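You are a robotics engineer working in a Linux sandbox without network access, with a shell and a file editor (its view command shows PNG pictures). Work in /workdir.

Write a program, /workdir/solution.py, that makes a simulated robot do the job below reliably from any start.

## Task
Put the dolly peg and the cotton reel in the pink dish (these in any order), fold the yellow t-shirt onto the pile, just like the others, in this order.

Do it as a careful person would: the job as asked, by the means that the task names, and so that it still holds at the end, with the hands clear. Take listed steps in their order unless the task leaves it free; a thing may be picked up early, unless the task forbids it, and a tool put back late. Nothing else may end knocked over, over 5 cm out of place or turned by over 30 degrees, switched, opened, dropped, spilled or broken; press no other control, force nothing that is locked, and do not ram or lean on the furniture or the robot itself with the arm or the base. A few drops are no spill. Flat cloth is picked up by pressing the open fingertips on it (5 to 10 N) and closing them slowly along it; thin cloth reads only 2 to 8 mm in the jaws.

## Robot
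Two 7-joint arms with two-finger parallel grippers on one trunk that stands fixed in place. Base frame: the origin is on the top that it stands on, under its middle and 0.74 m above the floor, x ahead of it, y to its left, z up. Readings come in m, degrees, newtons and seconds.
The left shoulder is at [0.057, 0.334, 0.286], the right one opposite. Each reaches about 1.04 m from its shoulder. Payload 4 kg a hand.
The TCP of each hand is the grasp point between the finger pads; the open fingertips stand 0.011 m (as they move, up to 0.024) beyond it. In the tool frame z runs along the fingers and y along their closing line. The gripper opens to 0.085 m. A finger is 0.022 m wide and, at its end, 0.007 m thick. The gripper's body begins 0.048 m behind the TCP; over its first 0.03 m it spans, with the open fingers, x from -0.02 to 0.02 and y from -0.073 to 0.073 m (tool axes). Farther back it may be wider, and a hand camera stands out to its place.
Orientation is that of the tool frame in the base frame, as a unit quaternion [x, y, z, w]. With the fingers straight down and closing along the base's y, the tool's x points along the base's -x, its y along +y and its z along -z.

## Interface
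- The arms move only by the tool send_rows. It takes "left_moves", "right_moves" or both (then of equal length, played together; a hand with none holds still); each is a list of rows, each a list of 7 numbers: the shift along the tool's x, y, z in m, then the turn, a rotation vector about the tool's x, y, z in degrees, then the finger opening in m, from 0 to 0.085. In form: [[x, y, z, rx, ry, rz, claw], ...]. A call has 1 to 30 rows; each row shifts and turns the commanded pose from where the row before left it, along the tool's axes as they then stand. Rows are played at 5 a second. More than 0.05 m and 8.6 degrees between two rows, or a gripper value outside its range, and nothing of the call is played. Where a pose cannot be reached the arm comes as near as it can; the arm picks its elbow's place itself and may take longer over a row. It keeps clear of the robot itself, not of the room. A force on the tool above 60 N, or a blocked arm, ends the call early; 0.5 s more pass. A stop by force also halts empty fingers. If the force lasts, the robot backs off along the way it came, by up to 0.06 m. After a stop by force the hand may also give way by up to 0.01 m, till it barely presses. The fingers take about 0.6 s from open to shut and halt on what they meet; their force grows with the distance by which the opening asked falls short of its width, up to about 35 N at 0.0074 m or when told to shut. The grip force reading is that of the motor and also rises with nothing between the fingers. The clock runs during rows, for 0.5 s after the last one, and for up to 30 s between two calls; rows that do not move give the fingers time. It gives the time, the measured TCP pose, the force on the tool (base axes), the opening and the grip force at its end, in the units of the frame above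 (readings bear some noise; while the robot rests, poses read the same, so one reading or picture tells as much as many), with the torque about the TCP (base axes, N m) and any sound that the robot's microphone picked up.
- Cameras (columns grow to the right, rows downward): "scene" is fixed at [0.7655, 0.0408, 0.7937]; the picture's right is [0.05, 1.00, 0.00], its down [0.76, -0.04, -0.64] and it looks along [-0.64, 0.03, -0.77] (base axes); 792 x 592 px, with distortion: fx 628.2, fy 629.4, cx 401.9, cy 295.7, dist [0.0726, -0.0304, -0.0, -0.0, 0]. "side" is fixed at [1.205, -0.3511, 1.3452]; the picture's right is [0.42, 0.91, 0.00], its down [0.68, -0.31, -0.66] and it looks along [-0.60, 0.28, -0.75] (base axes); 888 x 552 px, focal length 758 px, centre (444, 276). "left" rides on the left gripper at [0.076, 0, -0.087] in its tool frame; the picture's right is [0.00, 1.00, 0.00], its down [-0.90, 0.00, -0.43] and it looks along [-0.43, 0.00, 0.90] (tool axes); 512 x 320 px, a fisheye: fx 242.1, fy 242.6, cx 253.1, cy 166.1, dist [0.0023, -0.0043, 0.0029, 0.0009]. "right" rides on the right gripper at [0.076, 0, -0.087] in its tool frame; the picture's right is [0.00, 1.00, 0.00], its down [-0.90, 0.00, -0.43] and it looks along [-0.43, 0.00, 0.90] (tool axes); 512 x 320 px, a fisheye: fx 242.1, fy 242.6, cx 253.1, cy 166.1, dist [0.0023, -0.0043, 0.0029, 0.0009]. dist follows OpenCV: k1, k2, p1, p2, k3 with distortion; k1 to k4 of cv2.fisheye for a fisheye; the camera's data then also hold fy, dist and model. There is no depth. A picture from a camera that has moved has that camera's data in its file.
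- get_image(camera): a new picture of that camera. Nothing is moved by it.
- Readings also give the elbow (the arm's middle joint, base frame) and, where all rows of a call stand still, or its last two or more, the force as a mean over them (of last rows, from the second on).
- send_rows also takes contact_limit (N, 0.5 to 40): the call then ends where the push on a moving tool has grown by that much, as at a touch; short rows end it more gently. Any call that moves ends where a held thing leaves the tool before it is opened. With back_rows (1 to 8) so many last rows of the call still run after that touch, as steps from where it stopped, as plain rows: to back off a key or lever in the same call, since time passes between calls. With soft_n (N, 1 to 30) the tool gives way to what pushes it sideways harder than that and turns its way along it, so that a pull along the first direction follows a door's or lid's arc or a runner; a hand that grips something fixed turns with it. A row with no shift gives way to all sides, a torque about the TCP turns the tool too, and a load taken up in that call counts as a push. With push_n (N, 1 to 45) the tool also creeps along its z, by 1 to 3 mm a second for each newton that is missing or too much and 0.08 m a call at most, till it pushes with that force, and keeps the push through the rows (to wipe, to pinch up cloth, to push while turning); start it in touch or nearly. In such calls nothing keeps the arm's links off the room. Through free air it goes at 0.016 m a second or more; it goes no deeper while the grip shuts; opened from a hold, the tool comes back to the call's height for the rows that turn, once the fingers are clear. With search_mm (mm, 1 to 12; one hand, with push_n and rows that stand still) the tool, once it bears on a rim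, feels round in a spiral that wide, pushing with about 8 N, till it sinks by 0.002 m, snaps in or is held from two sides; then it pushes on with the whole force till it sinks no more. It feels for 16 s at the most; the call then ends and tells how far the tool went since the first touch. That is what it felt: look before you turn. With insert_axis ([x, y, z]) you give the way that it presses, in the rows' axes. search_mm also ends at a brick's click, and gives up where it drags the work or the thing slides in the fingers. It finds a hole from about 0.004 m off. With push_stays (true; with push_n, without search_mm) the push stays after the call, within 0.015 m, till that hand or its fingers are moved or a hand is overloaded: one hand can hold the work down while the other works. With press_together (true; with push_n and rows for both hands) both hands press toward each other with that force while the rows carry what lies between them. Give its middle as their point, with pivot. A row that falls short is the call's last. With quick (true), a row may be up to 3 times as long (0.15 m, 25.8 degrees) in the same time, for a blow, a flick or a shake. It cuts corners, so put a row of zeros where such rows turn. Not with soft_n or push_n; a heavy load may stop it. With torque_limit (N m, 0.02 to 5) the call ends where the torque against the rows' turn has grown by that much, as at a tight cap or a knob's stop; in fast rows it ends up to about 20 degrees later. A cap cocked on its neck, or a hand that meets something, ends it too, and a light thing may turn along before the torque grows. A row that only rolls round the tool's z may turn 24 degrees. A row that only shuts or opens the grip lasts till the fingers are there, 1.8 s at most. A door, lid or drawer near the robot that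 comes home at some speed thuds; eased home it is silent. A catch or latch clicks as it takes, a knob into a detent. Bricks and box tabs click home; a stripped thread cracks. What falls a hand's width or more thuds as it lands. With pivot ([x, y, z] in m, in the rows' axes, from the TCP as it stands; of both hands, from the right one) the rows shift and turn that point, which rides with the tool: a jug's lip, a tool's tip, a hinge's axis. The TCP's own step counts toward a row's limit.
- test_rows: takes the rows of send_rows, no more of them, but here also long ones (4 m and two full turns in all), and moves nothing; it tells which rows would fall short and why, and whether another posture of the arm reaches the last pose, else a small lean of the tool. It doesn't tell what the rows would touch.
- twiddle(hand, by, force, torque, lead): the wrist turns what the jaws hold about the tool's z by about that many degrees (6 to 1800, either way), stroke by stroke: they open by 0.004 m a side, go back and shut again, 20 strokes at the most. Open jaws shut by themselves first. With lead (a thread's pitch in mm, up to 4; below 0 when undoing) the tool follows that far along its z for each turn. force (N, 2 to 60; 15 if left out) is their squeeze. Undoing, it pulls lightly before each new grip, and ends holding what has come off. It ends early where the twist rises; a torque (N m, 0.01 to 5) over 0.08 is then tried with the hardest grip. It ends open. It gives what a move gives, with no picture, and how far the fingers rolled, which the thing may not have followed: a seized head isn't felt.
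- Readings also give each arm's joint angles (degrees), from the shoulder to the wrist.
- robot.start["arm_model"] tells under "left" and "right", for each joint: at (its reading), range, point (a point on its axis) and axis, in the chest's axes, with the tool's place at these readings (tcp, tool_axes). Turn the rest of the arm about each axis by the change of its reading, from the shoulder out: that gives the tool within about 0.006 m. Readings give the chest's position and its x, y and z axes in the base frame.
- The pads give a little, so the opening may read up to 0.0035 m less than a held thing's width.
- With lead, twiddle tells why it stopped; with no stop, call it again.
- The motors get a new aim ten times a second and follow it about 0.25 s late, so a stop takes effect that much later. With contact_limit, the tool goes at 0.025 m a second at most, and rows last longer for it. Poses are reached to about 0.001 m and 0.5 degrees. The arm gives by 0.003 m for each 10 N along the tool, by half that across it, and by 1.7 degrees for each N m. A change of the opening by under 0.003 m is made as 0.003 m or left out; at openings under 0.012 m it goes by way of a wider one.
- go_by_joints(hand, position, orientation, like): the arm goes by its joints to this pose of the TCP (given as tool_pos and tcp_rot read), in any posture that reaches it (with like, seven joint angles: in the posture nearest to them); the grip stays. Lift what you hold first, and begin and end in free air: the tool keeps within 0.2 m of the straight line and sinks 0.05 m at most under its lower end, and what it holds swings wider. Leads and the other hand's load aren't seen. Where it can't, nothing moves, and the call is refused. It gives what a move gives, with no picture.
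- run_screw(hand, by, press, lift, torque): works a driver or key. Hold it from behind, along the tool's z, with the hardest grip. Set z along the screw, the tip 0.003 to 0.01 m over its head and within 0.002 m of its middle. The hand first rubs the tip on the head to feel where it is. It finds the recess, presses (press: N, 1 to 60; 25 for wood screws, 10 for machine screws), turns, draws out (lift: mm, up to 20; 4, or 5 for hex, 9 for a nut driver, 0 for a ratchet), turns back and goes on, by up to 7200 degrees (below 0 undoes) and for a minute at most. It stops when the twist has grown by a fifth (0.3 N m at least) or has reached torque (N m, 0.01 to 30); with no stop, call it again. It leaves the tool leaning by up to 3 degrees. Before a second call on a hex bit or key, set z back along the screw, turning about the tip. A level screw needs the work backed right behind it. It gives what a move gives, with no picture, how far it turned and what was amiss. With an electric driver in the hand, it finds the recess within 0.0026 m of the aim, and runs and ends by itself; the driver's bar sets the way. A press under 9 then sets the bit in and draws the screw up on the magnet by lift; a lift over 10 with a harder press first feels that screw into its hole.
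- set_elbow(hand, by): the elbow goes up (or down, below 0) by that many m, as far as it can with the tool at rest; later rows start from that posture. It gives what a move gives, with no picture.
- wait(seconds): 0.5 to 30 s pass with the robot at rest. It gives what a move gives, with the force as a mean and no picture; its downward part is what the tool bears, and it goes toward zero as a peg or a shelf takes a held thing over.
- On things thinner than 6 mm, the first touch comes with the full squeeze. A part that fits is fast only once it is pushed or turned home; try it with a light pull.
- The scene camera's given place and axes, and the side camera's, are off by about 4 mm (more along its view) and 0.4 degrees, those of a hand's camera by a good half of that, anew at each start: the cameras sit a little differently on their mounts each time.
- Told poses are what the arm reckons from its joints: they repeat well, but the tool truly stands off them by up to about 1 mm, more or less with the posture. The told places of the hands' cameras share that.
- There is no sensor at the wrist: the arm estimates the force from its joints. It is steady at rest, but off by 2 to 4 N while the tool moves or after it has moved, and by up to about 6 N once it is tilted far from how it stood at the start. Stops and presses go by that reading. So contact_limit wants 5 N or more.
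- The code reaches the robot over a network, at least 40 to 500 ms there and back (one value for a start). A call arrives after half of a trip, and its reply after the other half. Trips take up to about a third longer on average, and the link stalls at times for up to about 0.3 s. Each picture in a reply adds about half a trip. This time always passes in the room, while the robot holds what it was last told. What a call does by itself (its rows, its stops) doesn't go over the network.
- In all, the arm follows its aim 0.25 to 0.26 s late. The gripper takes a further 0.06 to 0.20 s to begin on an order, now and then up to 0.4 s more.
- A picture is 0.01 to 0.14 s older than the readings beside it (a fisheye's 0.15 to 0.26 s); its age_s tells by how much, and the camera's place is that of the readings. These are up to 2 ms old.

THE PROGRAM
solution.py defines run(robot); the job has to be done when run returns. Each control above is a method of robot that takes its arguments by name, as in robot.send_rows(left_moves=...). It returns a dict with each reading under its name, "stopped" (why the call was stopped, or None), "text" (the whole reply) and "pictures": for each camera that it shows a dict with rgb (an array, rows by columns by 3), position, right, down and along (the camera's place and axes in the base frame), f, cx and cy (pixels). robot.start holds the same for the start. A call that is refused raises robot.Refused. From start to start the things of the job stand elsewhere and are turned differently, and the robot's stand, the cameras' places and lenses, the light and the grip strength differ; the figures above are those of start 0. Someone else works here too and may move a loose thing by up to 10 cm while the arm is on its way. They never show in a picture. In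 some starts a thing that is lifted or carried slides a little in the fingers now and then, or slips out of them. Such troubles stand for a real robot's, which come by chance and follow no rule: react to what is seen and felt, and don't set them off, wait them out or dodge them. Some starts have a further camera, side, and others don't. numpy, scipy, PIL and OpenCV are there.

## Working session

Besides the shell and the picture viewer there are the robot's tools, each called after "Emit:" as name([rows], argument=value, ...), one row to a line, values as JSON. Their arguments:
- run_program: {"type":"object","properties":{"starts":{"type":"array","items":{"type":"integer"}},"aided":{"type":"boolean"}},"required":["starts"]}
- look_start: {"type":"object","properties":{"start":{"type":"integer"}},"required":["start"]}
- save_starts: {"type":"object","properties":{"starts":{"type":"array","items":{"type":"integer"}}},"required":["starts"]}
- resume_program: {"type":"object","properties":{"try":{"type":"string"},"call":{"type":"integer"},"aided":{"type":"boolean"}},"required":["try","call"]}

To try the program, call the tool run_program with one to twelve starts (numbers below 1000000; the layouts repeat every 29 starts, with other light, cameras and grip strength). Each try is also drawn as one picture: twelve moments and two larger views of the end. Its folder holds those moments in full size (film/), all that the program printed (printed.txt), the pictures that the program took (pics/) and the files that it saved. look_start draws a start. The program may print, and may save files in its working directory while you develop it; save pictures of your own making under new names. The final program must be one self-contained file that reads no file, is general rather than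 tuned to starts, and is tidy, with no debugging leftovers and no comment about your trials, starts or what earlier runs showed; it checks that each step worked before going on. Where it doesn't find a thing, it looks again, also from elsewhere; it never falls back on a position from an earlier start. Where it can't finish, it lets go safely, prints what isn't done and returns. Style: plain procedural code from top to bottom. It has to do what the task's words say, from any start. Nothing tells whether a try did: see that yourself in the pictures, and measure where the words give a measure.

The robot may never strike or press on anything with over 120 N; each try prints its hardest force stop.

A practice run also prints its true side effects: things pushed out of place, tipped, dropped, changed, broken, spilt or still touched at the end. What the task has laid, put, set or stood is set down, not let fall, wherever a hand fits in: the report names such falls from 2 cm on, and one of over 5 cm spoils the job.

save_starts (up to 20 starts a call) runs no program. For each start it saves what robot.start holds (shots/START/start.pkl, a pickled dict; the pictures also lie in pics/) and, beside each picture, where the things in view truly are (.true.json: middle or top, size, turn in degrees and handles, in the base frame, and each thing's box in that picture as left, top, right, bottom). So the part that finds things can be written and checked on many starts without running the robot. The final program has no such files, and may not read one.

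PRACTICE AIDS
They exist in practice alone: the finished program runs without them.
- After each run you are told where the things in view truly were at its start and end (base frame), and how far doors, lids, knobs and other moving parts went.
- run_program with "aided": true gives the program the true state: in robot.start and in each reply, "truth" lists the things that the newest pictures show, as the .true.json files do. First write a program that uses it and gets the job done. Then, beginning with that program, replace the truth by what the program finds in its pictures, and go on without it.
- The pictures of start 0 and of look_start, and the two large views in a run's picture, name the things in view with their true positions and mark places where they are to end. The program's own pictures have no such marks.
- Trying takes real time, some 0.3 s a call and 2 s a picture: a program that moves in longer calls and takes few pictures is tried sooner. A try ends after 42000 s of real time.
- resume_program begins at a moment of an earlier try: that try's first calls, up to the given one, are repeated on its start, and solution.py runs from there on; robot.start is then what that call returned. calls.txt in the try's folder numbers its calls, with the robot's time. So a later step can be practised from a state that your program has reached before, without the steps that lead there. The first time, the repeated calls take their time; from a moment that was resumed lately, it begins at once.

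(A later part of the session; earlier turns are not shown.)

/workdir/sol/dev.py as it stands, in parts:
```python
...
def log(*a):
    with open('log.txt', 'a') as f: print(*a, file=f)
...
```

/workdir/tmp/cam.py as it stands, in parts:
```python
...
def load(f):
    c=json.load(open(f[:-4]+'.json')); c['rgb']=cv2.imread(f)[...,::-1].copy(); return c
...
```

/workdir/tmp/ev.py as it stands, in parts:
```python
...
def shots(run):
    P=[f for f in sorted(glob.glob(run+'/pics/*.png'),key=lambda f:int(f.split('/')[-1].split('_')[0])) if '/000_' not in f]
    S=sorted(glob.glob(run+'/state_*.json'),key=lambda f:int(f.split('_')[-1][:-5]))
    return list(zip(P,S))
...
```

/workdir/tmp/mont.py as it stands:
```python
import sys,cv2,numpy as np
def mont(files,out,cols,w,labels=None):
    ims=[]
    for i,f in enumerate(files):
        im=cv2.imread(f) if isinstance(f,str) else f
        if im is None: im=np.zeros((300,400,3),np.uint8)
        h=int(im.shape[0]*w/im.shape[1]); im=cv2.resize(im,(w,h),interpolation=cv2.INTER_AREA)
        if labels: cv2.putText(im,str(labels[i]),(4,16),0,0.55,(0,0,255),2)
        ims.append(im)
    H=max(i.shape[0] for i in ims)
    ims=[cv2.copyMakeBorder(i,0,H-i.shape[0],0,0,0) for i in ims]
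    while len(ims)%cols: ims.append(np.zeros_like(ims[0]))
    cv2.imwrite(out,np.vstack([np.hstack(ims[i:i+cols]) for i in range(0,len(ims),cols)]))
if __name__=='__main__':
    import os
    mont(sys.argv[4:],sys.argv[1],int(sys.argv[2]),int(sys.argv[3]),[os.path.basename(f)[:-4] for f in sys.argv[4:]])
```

View /workdir/tmp/m.png

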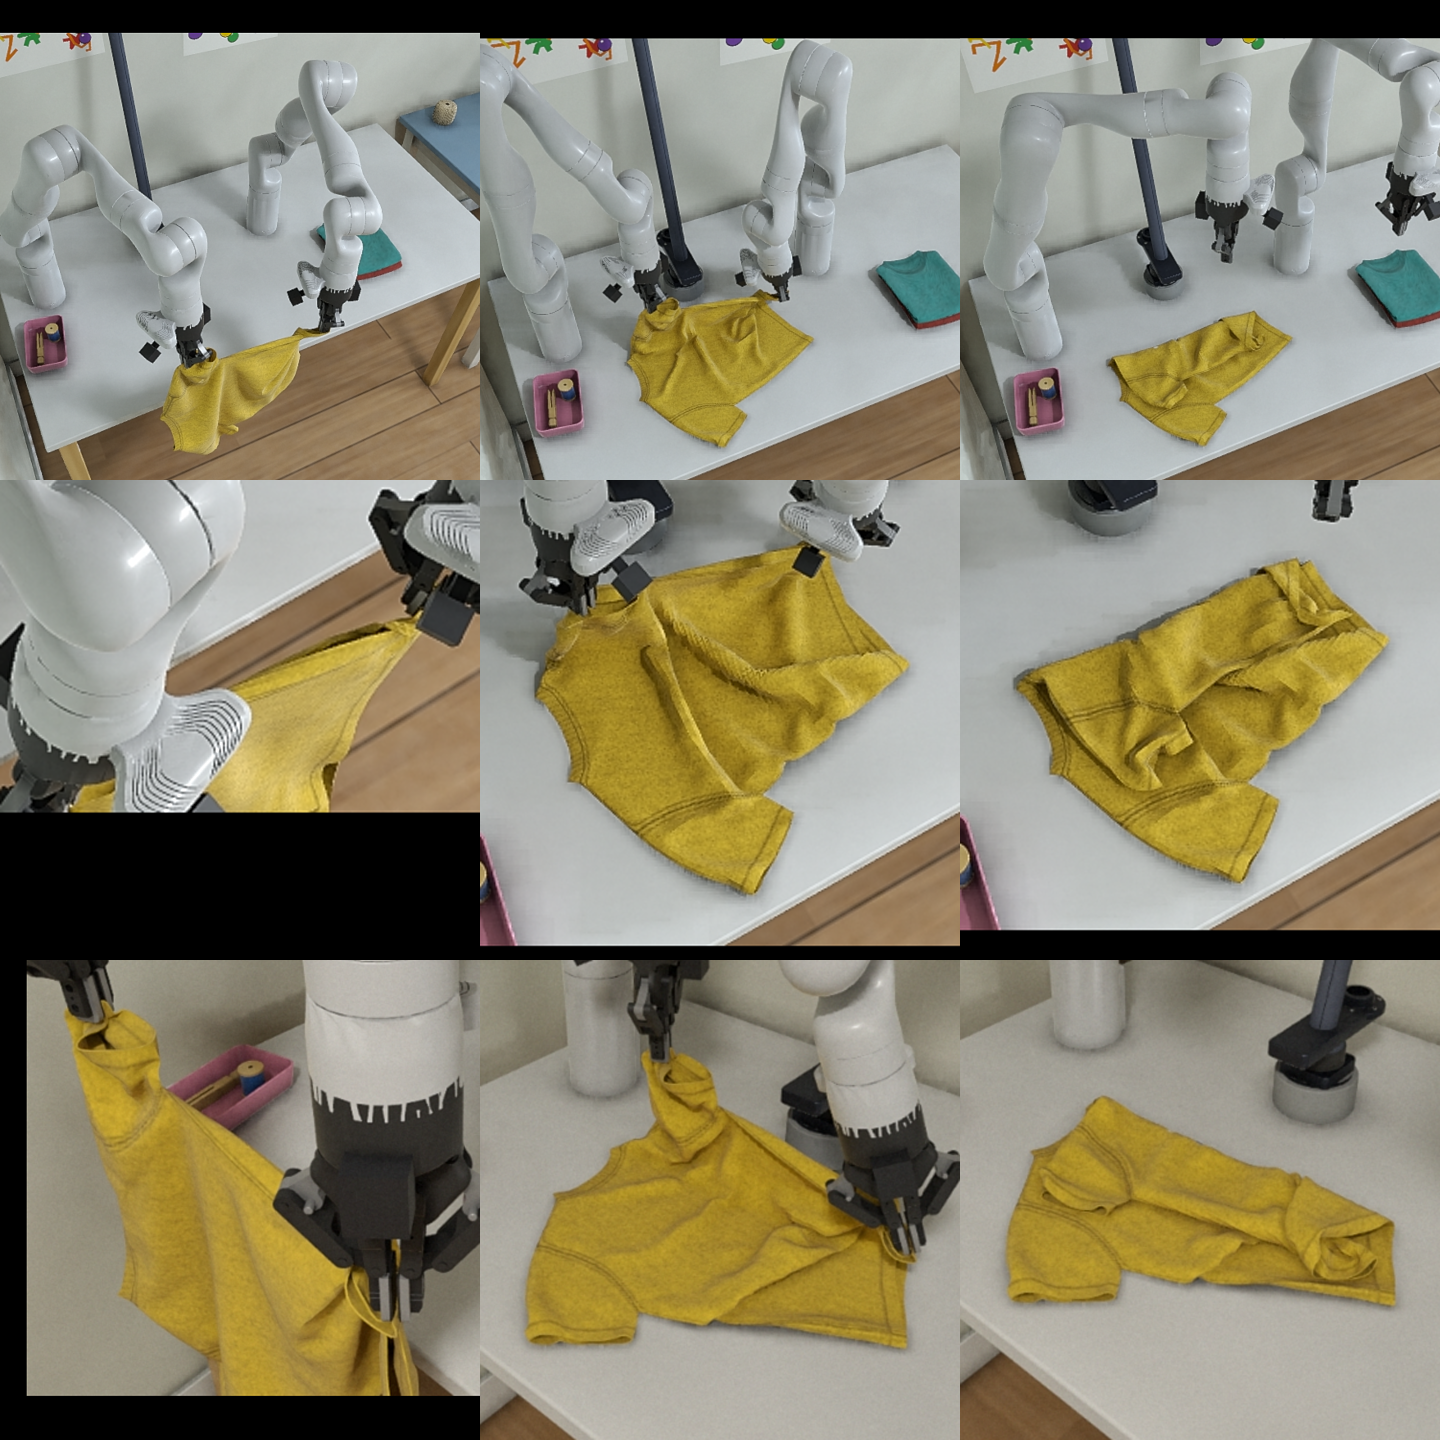

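```bash
cd /workdir/tmp; cat > tr.py <<'E'
import sys,re,numpy as np
np.set_printoptions(precision=3,suppress=True,linewidth=200)
def shows(run):
    for l in open(run+'/log.txt'):
        if l.startswith('SHOW'):
            tag=l[5:l.index('{')].strip();d=eval(l[l.index('{'):]);yield tag,d
if __name__=='__main__':
  for s in sys.argv[2].split(','):
    o=[]
    for tag,d in shows(f'/workdir/runs/{sys.argv[1]}_start{s}'):
        if tag.split()[0] in sys.argv[3].split(',') and d['own_corners']:
            c=np.array(d['own_corners']);n=np.array(d['neck']);D=lambda a,b:np.linalg.norm(a-b)
            o.append('%s hem %.3f tips %.3f h0-n %.3f h1-n %.3f h0-t3 %.3f h1-t2 %.3f open %.2f'%(tag.split()[0],D(c[0],c[1]),D(c[2],c[3]),D(c[0],n),D(c[1],n),D(c[0],c[3]),D(c[1],c[2]),d['lies_open']))
    print(s,' | '.join(o))
E
python tr.py 011 0,1,3,5,6,7,12,22,13,10 diag,hang,laid; cat > crop.py <<'E'
import cv2,numpy as np,glob,sys
from mont import mont
def crop(f,w):
    a=cv2.imread(f);hsv=cv2.cvtColor(a,cv2.COLOR_BGR2HSV);m=(hsv[...,0]>19)&(hsv[...,0]<34)&(hsv[...,1]>150)
    m=cv2.erode(m.astype('u1'),np.ones((5,5)));n,l,st,_=cv2.connectedComponentsWithStats(m)
    if n<2: return cv2.resize(a,(w,w))
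    m=np.isin(l,[k for k in range(1,n) if st[k,4]>.1*st[1:,4].max()])
    ys,xs=np.nonzero(m);cy,cx=(ys.min()+ys.max())//2,(xs.min()+xs.max())//2;r=max(np.ptp(ys),np.ptp(xs))//2+22
    a=cv2.copyMakeBorder(a,r,r,r,r,0)[cy:cy+2*r,cx:cx+2*r];a=cv2.resize(a,(w,w),interpolation=cv2.INTER_CUBIC)
    cv2.putText(a,f.split('start')[-1][:-4].replace('_cam',''),(3,14),0,.5,(255,0,255),2);return a
if __name__=='__main__':
    b,out,w,cols=sys.argv[1],sys.argv[2],int(sys.argv[3]),int(sys.argv[4]);ims=[]
    for s in sys.argv[5].split(','):
        for t in sys.argv[6].split(','):
            t,_,k=t.partition(':');f=sorted(glob.glob(f'/workdir/runs/{b}_start{s}/v*_{t}_cam.png'))
            ims.append(crop(f[int(k or 0)],w) if len(f)>int(k or 0) else np.zeros((w,w,3),'u1'))
    mont(ims,out,cols,w)
E
python crop.py 011 m.png 380 4 1,3,5,6,7,10 hang,laid
```

```text
0 diag hem 0.287 tips 0.307 h0-n 0.411 h1-n 0.155 h0-t3 0.268 h1-t2 0.211 open 0.54 | hang hem 0.225 tips 0.447 h0-n 0.422 h1-n 0.387 h0-t3 0.346 h1-t2 0.314 open 0.15 | laid hem 0.130 tips 0.332 h0-n 0.415 h1-n 0.420 h0-t3 0.349 h1-t2 0.362 open 0.63
1 diag hem 0.290 tips 0.325 h0-n 0.413 h1-n 0.139 h0-t3 0.271 h1-t2 0.208 open 0.54 | hang hem 0.218 tips 0.455 h0-n 0.400 h1-n 0.320 h0-t3 0.360 h1-t2 0.258 open 0.15 | laid hem 0.109 tips 0.359 h0-n 0.393 h1-n 0.406 h0-t3 0.360 h1-t2 0.365 open 0.63
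3 diag hem 0.279 tips 0.324 h0-n 0.428 h1-n 0.172 h0-t3 0.308 h1-t2 0.207 open 0.56 | hang hem 0.196 tips 0.458 h0-n 0.409 h1-n 0.327 h0-t3 0.349 h1-t2 0.267 open 0.14 | laid hem 0.125 tips 0.352 h0-n 0.397 h1-n 0.344 h0-t3 0.355 h1-t2 0.292 open 0.56
5 diag hem 0.279 tips 0.330 h0-n 0.422 h1-n 0.166 h0-t3 0.285 h1-t2 0.219 open 0.56 | hang hem 0.200 tips 0.446 h0-n 0.394 h1-n 0.264 h0-t3 0.346 h1-t2 0.233 open 0.15 | laid hem 0.106 tips 0.340 h0-n 0.395 h1-n 0.319 h0-t3 0.351 h1-t2 0.315 open 0.56
6 diag hem 0.290 tips 0.314 h0-n 0.416 h1-n 0.148 h0-t3 0.279 h1-t2 0.203 open 0.54 | hang hem 0.201 tips 0.453 h0-n 0.398 h1-n 0.290 h0-t3 0.352 h1-t2 0.253 open 0.14 | laid hem 0.144 tips 0.348 h0-n 0.394 h1-n 0.289 h0-t3 0.356 h1-t2 0.264 open 0.58
7 diag hem 0.274 tips 0.273 h0-n 0.405 h1-n 0.191 h0-t3 0.286 h1-t2 0.198 open 0.51 | hang hem 0.219 tips 0.462 h0-n 0.413 h1-n 0.321 h0-t3 0.349 h1-t2 0.259 open 0.14 | laid hem 0.139 tips 0.352 h0-n 0.397 h1-n 0.318 h0-t3 0.356 h1-t2 0.270 open 0.60
12 diag hem 0.270 tips 0.337 h0-n 0.424 h1-n 0.175 h0-t3 0.304 h1-t2 0.217 open 0.59 | hang hem 0.211 tips 0.443 h0-n 0.393 h1-n 0.324 h0-t3 0.345 h1-t2 0.252 open 0.17 | laid hem 0.160 tips 0.315 h0-n 0.405 h1-n 0.391 h0-t3 0.352 h1-t2 0.325 open 0.61
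22 diag hem 0.105 tips 0.305 h0-n 0.386 h1-n 0.292 h0-t3 0.241 h1-t2 0.206 open 0.54 | hang hem 0.184 tips 0.458 h0-n 0.394 h1-n 0.339 h0-t3 0.350 h1-t2 0.275 open 0.14 | laid hem 0.071 tips 0.338 h0-n 0.389 h1-n 0.405 h0-t3 0.355 h1-t2 0.352 open 0.59
13 diag hem 0.136 tips 0.310 h0-n 0.026 h1-n 0.148 h0-t3 0.267 h1-t2 0.044 open 0.31 | hang hem 0.219 tips 0.426 h0-n 0.313 h1-n 0.235 h0-t3 0.356 h1-t2 0.232 open 0.15 | laid hem 0.107 tips 0.391 h0-n 0.269 h1-n 0.258 h0-t3 0.372 h1-t2 0.262 open 0.50
10 diag hem 0.217 tips 0.284 h0-n 0.337 h1-n 0.129 h0-t3 0.342 h1-t2 0.145 open 0.39 | hang hem 0.253 tips 0.463 h0-n 0.409 h1-n 0.401 h0-t3 0.355 h1-t2 0.290 open 0.17 | laid hem 0.217 tips 0.328 h0-n 0.392 h1-n 0.379 h0-t3 0.360 h1-t2 0.262 open 0.59
```

View /workdir/tmp/m.png

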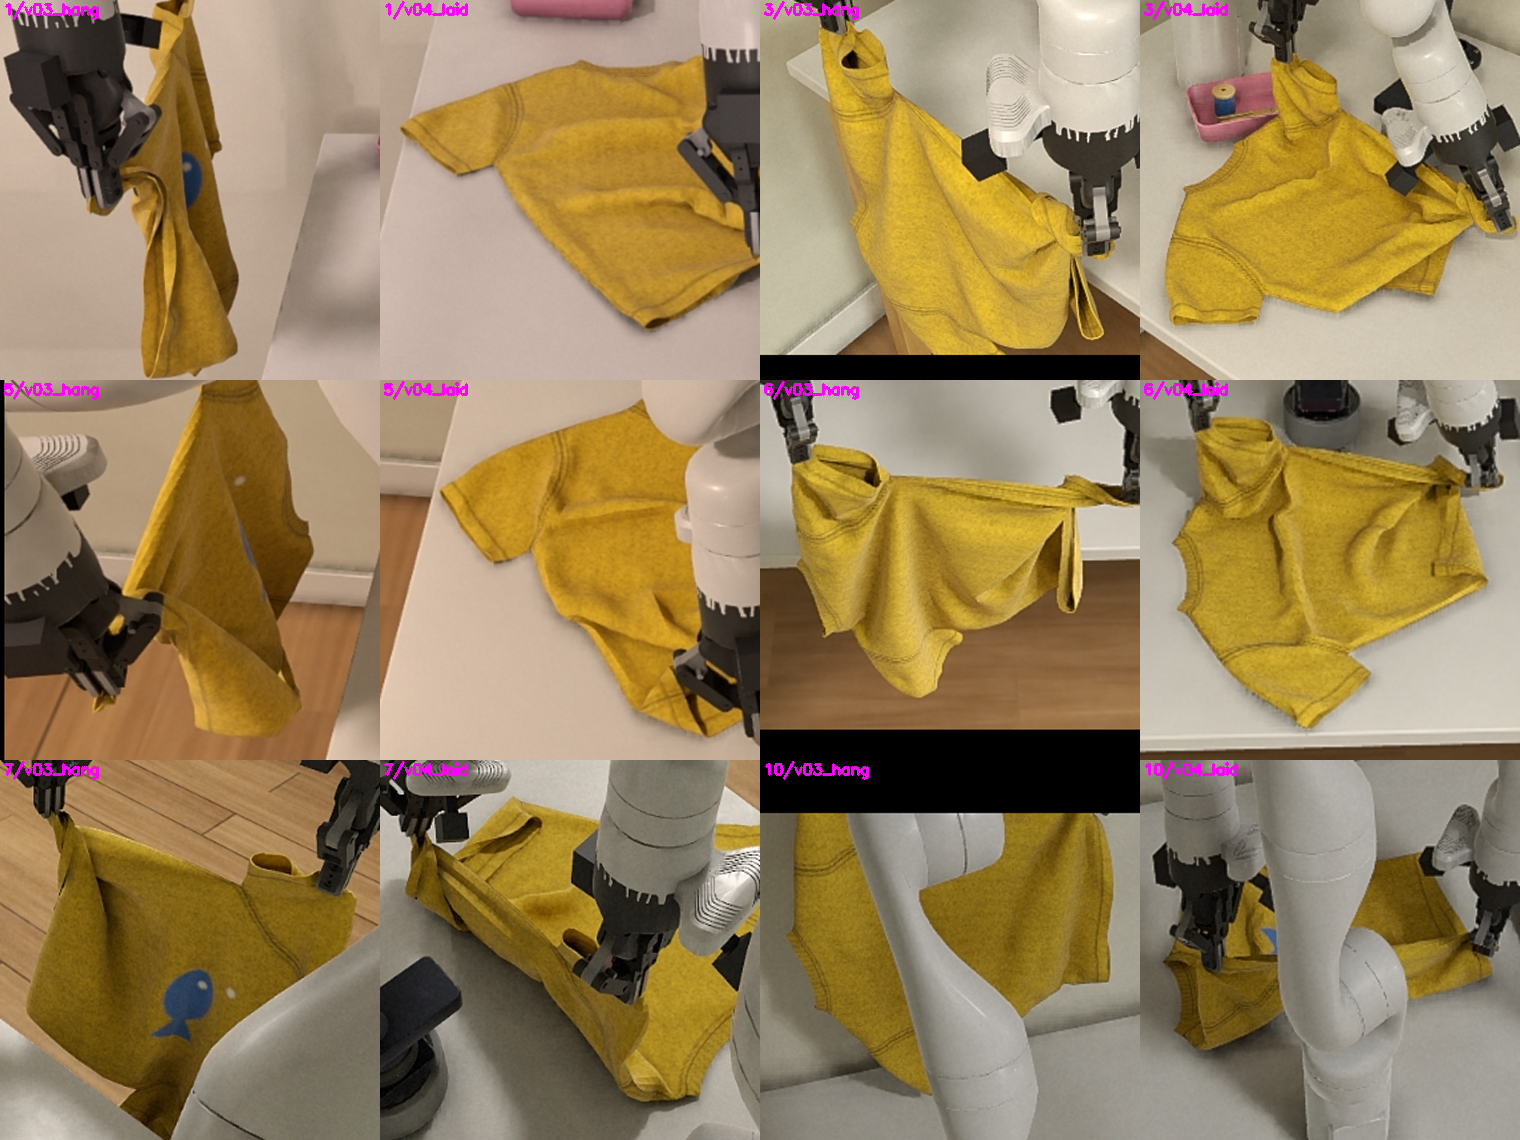

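```bash
cd /workdir/runs; ls | cut -d_ -f1 | uniq -c | tr '\n' ' '; echo; for r in 007_start2 008_start8; do ls $r | tr '\n' ' '; tail -n 4 $r/log.txt | cut -c1-150; done; echo; grep -E "^[0-9]+ t=" 011_start22/log.txt | sed -n '54,200p' | grep -v take_picture | awk '{print $1,$2,$3,$4}' | tr '\n' ';'; echo; for n in 0 1 3 5 6 7 10 12 22; do echo == $n; grep -A2 "push_n" 011_start$n/log.txt | grep -E "^      [lr] |push_n" | awk '/push_n/{printf "\n%s ",$4;next}{printf "%s z%s o%s; ",$1,$4,$8}' | sed 's/pinch\///' | tr '\n' '|' ; echo; done
```

```text
      1 003       1 004      12 005      10 006       1 007       1 008      12 009       9 010      12 011 
calls.txt film film.png printed.txt solution.py calls.txt film film.png printed.txt solution.py 
54 t=94.1 real=371 rest/slide_dish/make_room;55 t=97.3 real=381 slide_dish/make_room;57 t=98.8 real=387 slide_dish/make_room;58 t=101.5 real=396 slide_dish/make_room;59 t=103.2 real=403 slide_dish/make_room;60 t=107.8 real=426 slide_dish/make_room;61 t=109.0 real=432 slide_dish/make_room;62 t=110.7 real=437 slide_dish/make_room;63 t=112.7 real=443 rest/slide_dish/make_room;64 t=114.3 real=448 look_at/find_dish/slide_dish;66 t=116.5 real=457 rest/find/draw_out;67 t=117.7 real=461 look_at/find/draw_out;69 t=120.9 real=473 draw_out;70 t=124.8 real=533 pinch/draw_out;71 t=128.2 real=838 pinch/draw_out;72 t=134.6 real=1301 carry/draw_out;73 t=137.4 real=1482 look_at/draw_out;75 t=0.0 real=1512 show/draw_out;76 t=142.5 real=1826 pinch/draw_out;77 t=153.8 real=2597 pinch/draw_out;78 t=159.0 real=2908 carry/find_sleeve;79 t=160.1 real=2970 let_go/find_sleeve;80 t=161.5 real=3037 let_go/find_sleeve;81 t=164.5 real=3176 look_at/find_sleeve;83 t=0.0 real=3193 show/find_sleeve;84 t=169.0 real=3320 pinch/find_sleeve;85 t=176.5 real=3610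 pinch/find_sleeve;86 t=182.2 real=3785 carry/lay_flat;87 t=0.0 real=3790 show/lay_flat;88 t=185.7 real=3899 carry/lay_flat;91 t=0.0 real=3922 show/peek;92 t=188.6 real=4001 carry/fold_near_side;93 t=189.8 real=4041 let_go/fold_near_side;94 t=191.1 real=4075 let_go/fold_near_side;95 t=195.5 real=4091 look_over/fold_far_side;97 t=0.0 real=4096 show/fold_far_side;98 t=199.1 real=4114 pinch/fold_far_side;99 t=202.5 real=4234 pinch/fold_far_side;100 t=206.3 real=4376 carry/fold_far_side;101 t=207.5 real=4418 let_go/fold_far_side;102 t=208.7 real=4452 let_go/fold_far_side;103 t=212.4 real=4466 look_over/fold_in_half;105 t=0.0 real=4471 show/fold_in_half;106 t=216.3 real=4495 pinch/fold_in_half;107 t=225.4 real=4810 pinch/fold_in_half;108 t=229.3 real=4941 carry/fold_in_half;109 t=230.5 real=4984 let_go/fold_in_half;110 t=231.8 real=5012 let_go/fold_in_half;111 t=235.1 real=5038 look_over/put_on_pile;113 t=0.0 real=5043 show/put_on_pile;114 t=240.3 real=5077 pinch/put_on_pile;115 t=245.8 real=5297 pinch/put_on_pile;116 t=252.0 real=5511 carry/put_on_pile;117 t=0.0 real=5517 show/put_on_pile;118 t=255.1 real=5605 carry/put_on_pile;119 t=256.3 real=5636 let_go/put_on_pile;120 t=258.3 real=5657 let_go/put_on_pile;121 t=262.5 real=5667 look_over;123 t=0.0 real=5670 show/<module>;
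== 0
|draw_out r z0.0334] oo0.0048; |draw_out l z0.0262] oo0.0032; |find_sleeve r z0.0268] oo0.0035; |fold_far_side l z0.0265] oo0.0029; r z0.0264] oo0.0035; |fold_in_half l z0.0247] oo0.0; r z0.0276] oo0.0038; 
== 1
|draw_out r z0.0334] oo0.0041; |draw_out l z0.0265] oo0.0032; |find_sleeve r z0.0263] oo0.0032; |fold_far_side l z0.0274] oo0.0043; r z0.0263] oo0.002; 
== 3
|draw_out r z0.0344] oo0.0049; |draw_out l z0.0274] oo0.0032; |find_sleeve r z0.0272] oo0.0035; |fold_far_side l z0.0301] oo0.0059; r z0.027] oo0.0028; |fold_in_half l z0.0238] oo0.0; r z0.03] oo0.0024; 
== 5
|draw_out r z0.0323] oo0.0053; |draw_out l z0.0276] oo0.0041; |find_sleeve r z0.0253] oo0.0041; |fold_far_side l z0.0304] oo0.0027; r z0.0253] oo0.0027; |fold_in_half l z0.03] oo0.0041; r z0.0267] oo0.0024; |put_on_pile l z0.0283] oo0.0; r z0.0272] oo0.0041; 
== 6
|draw_out r z0.0334] oo0.0043; |draw_out l z0.0258] oo0.0043; |find_sleeve r z0.0262] oo0.0027; |fold_far_side l z0.0292] oo0.0043; r z0.026] oo0.0032; |fold_in_half l z0.0236] oo0.0; r z0.029] oo0.0024; 
== 7
|draw_out r z0.0343] oo0.0035; |draw_out l z0.0263] oo0.0035; |find_sleeve r z0.0262] oo0.0029; |fold_far_side l z0.0285] oo0.0032; r z0.0265] oo0.0035; |fold_in_half l z0.0264] oo0.0; r z0.0291] oo0.0029; 
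== 10
|draw_out l z0.0371] oo0.0044; |draw_out r z0.0255] oo0.004; |find_sleeve l z0.0265] oo0.0033; |fold_far_side l z0.0267] oo0.0033; r z0.0262] oo0.0044; |fold_in_half l z0.0266] oo0.002; r z0.0254] oo0.0015; 
== 12
|draw_out r z0.0329] oo0.006; |draw_out l z0.0268] oo0.0043; |find_sleeve r z0.0267] oo0.0032; |fold_far_side l z0.0262] oo0.0029; r z0.0262] oo0.0032; |fold_in_half l z0.0283] oo0.0036; r z0.0283] oo0.004; |put_on_pile l z0.0291] oo0.004; r z0.0302] oo0.0024; 
== 22
|draw_out r z0.0355] oo0.0064; |draw_out l z0.0277] oo0.0035; |find_sleeve r z0.0258] oo0.004; |fold_far_side l z0.0295] oo0.0044; r z0.0257] oo0.0033; |fold_in_half l z0.0298] oo0.0035; r z0.0275] oo0.0044; |put_on_pile l z0.0287] oo0.004; r z0.0284] oo0.0035; tail: cannot open '007_start2/log.txt' for reading: No such file or directory
tail: cannot open '008_start8/log.txt' for reading: No such file or directory
```

```bash
cd /workdir/tmp; python - <<'E'
from crop import *
R='../runs/011_start'
fs=[R+'0/v06_strip',R+'10/v06_strip',R+'12/v06_strip',R+'12/v07_packet',R+'12/v08_failed',R+'5/v07_packet',R+'22/v06_strip',R+'22/v07_packet',R+'22/v08_over',R+'22/v09_end',R+'10/v05_one',R+'13/v04_laid']
mont([crop(f+'_cam.png',380) for f in fs],'m.png',4,380)
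E
sed -n '/fold_near_side/,$p' ../runs/011_start13/log.txt | cut -c1-170 | head -12; sed -n '/carry\/put_on_pile/,$p' ../runs/011_start12/log.txt | cut -c1-170 | head -12; grep -B8 -A3 "STOP.*held" ../runs/011_start9/log.txt | cut -c1-170
```

```text
103 t=176.3 real=3805 carry/fold_near_side {'right_moves': 7, 'left_moves': 7}
      l [0.2332, 0.0615, 0.039] F[5.4, -13.6, 0.5] o0.0027 g36.1 q[46, 31, -15, 133, 31, 15, 20]
      r [0.3168, -0.2289, 0.0401] F[-4.4, 13.8, 0.3] o0.0041 g37.1 q[29, 30, 12, 133, -18, 23, -85]
      STOP stopped in row 7 (left hand): the arm was blocked; the commanded pose is now the measured one
      # stops so far: 1
      # stopped in row 7 (left hand): the arm was blocked; the commanded pose is now the measured one
104 t=179.7 real=3909 let_go/fold_near_side {'left_moves': 1, 'right_moves': 1}
      l [0.2369, 0.0498, 0.0423] F[-0.4, 0.4, 0.0] o0.0299 g0.1 q[46, 31, -15, 132, 31, 14, 20]
      r [0.3145, -0.2228, 0.041] F[-0.3, -0.8, 0.4] o0.0299 g0.1 q[28, 30, 11, 133, -19, 24, -84]
      # left hand out of reach, approached as far as the arm can: row 1 (row 1: the arm can't take that pose from this posture; short by 0.0 m and 3.0 degrees)
      # stops so far: 1
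105 t=181.0 real=3936 let_go/fold_near_side {'left_moves': 3, 'right_moves': 3}
144 t=295.6 real=5442 carry/put_on_pile {'left_moves': 24, 'right_moves': 24}
      l [0.3366, 0.6663, 0.2623] F[-0.2, 0.9, -0.1] o0.0036 g8.7 q[-19, 23, 46, 92, -17, 72, 68]
      r [0.3467, 0.5284, 0.2501] F[0.4, -0.7, -2.5] o0.0019 g12.3 q[68, 60, -9, 37, 8, 36, -74]
STEP put_on_pile False
145 t=0.0 real=5445 show/<module> {'camera': 'side'}
SHOW failed {'centre': [0.368, 0.56, 0.092], 'own_corners': [[0.348, 0.455, 0.004], [0.345, 0.442, 0.005], [0.287, 0.668, 0.08], [0.36, 0.503, 0.059]], 'neck': [0.327, 0.
84 t=193.3 real=3518 pinch/find_sleeve {'right_moves': 19}
      r [0.3097, -0.0292, 0.0318] F[0.3, -0.4, 1.6] o0.04 g0.4 q[62, 37, 17, 118, -22, 28, -114]
85 t=200.7 real=3846 pinch/find_sleeve {'right_moves': 4, 'push_n': 8}
      r [0.3098, -0.0283, 0.0292] F[-1.5, -0.3, 7.7] o0.004 g13.3 q[62, 38, 16, 118, -22, 27, -114]
STEP find_sleeve True
86 t=204.9 real=3989 carry/lay_flat {'left_moves': 24, 'right_moves': 24}
      l [0.4556, 0.1857, 0.5024] F[0.0, -1.8, -1.2] o0.0 g30.6 q[13, 14, -14, 56, 8, 105, 69]
      r [0.4503, -0.1273, 0.5799] F[-0.4, -0.5, -2.3] o0.0036 g11.8 q[53, 11, 40, 47, -13, 105, -104]
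      STOP stopped in row 16 (left hand): the held thing left the tool; the commanded pose is now the measured one
      # stopped in row 16 (left hand): the held thing left the tool; the commanded pose is now the measured one
STEP lay_flat False
87 t=0.0 real=4002 show/<module> {'camera': 'side'}
```

View /workdir/tmp/m.png

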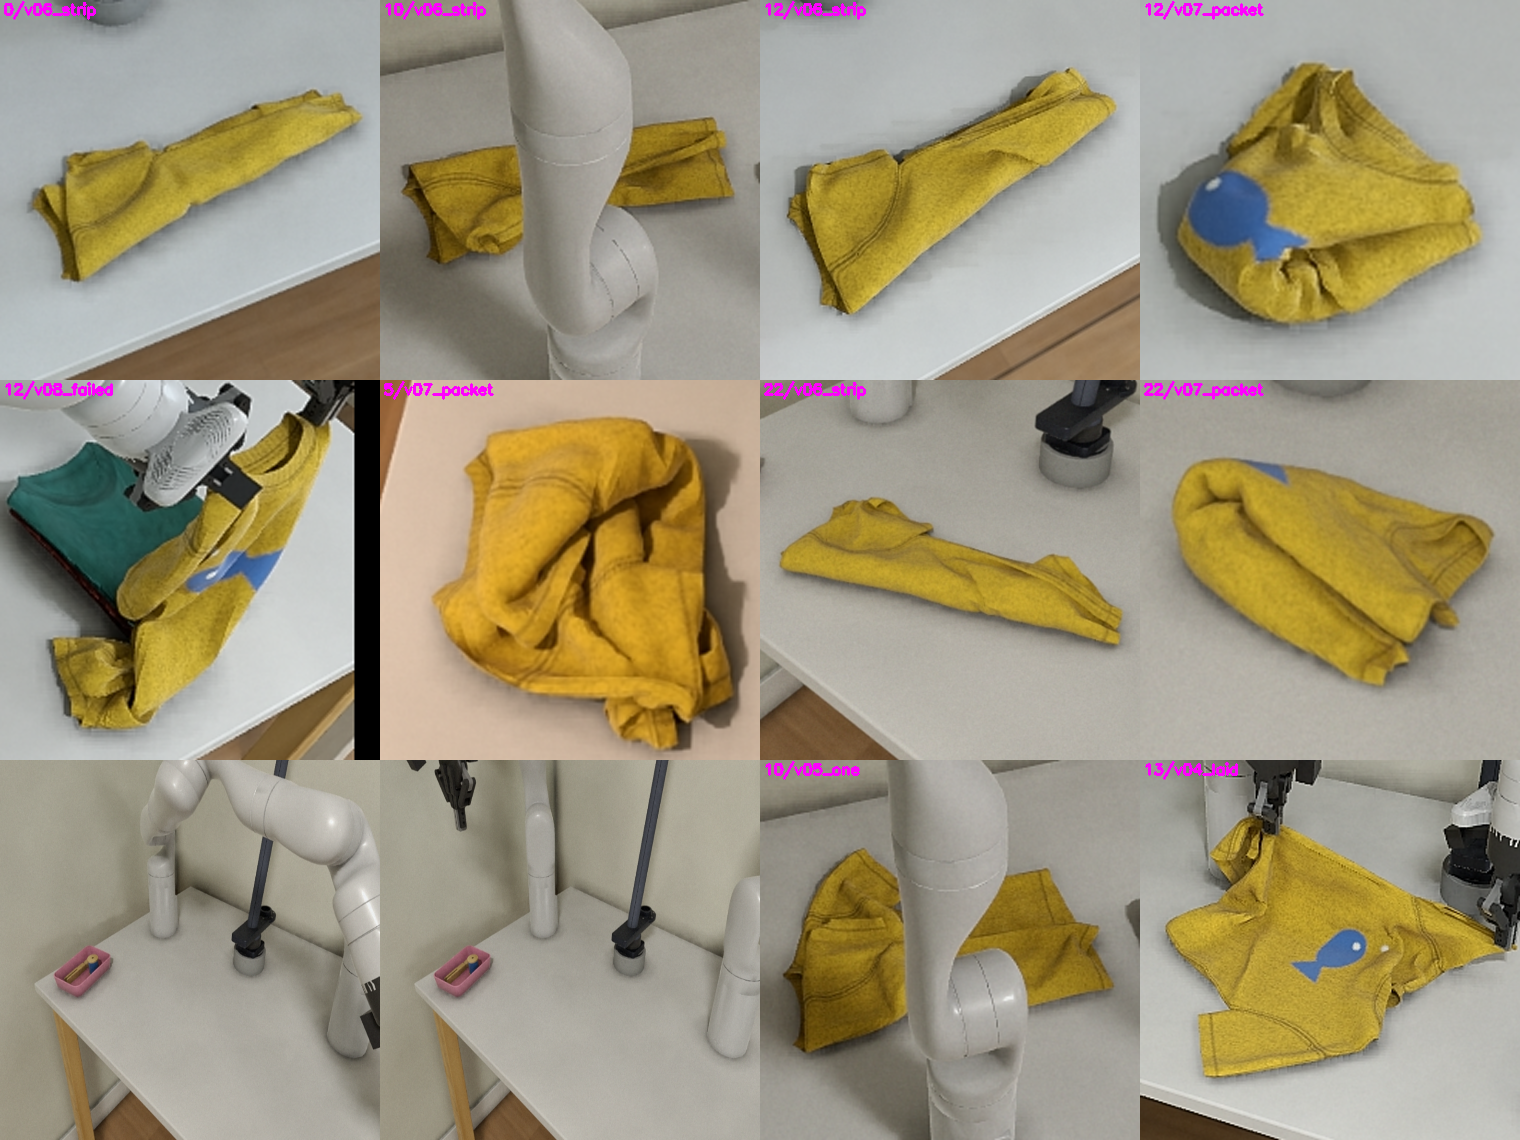

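```bash
cd /workdir/tmp; python - <<'E'
from crop import *
R='../runs/011_start'
ims=[]
for s in (6,12,3):
    ims+= [crop(R+f'{s}/v01_trail_cam.png',380),crop(R+f'{s}/v02_diag_cam.png',380)]
    import ev
    S=ev.shots(R+str(s))
    for f,sf in S:
        import json
        st=json.load(open(sf))
        if 'peek' in st['who'] and f.endswith('left.png'): ims.append(cv2.resize(cv2.imread(f)[:,96:416],(380,380)))
    ims.append(crop(R+f'{s}/v05_one_cam.png',380))
mont(ims,'m.png',4,380)
E
ls ../runs/011_start6/film
```

```text
00_0s.png
01_23s.png
02_44s.png
03_56s.png
04_72s.png
05_90s.png
06_109s.png
07_129s.png
08_160s.png
09_191s.png
10_228s.png
11_263s.png
```

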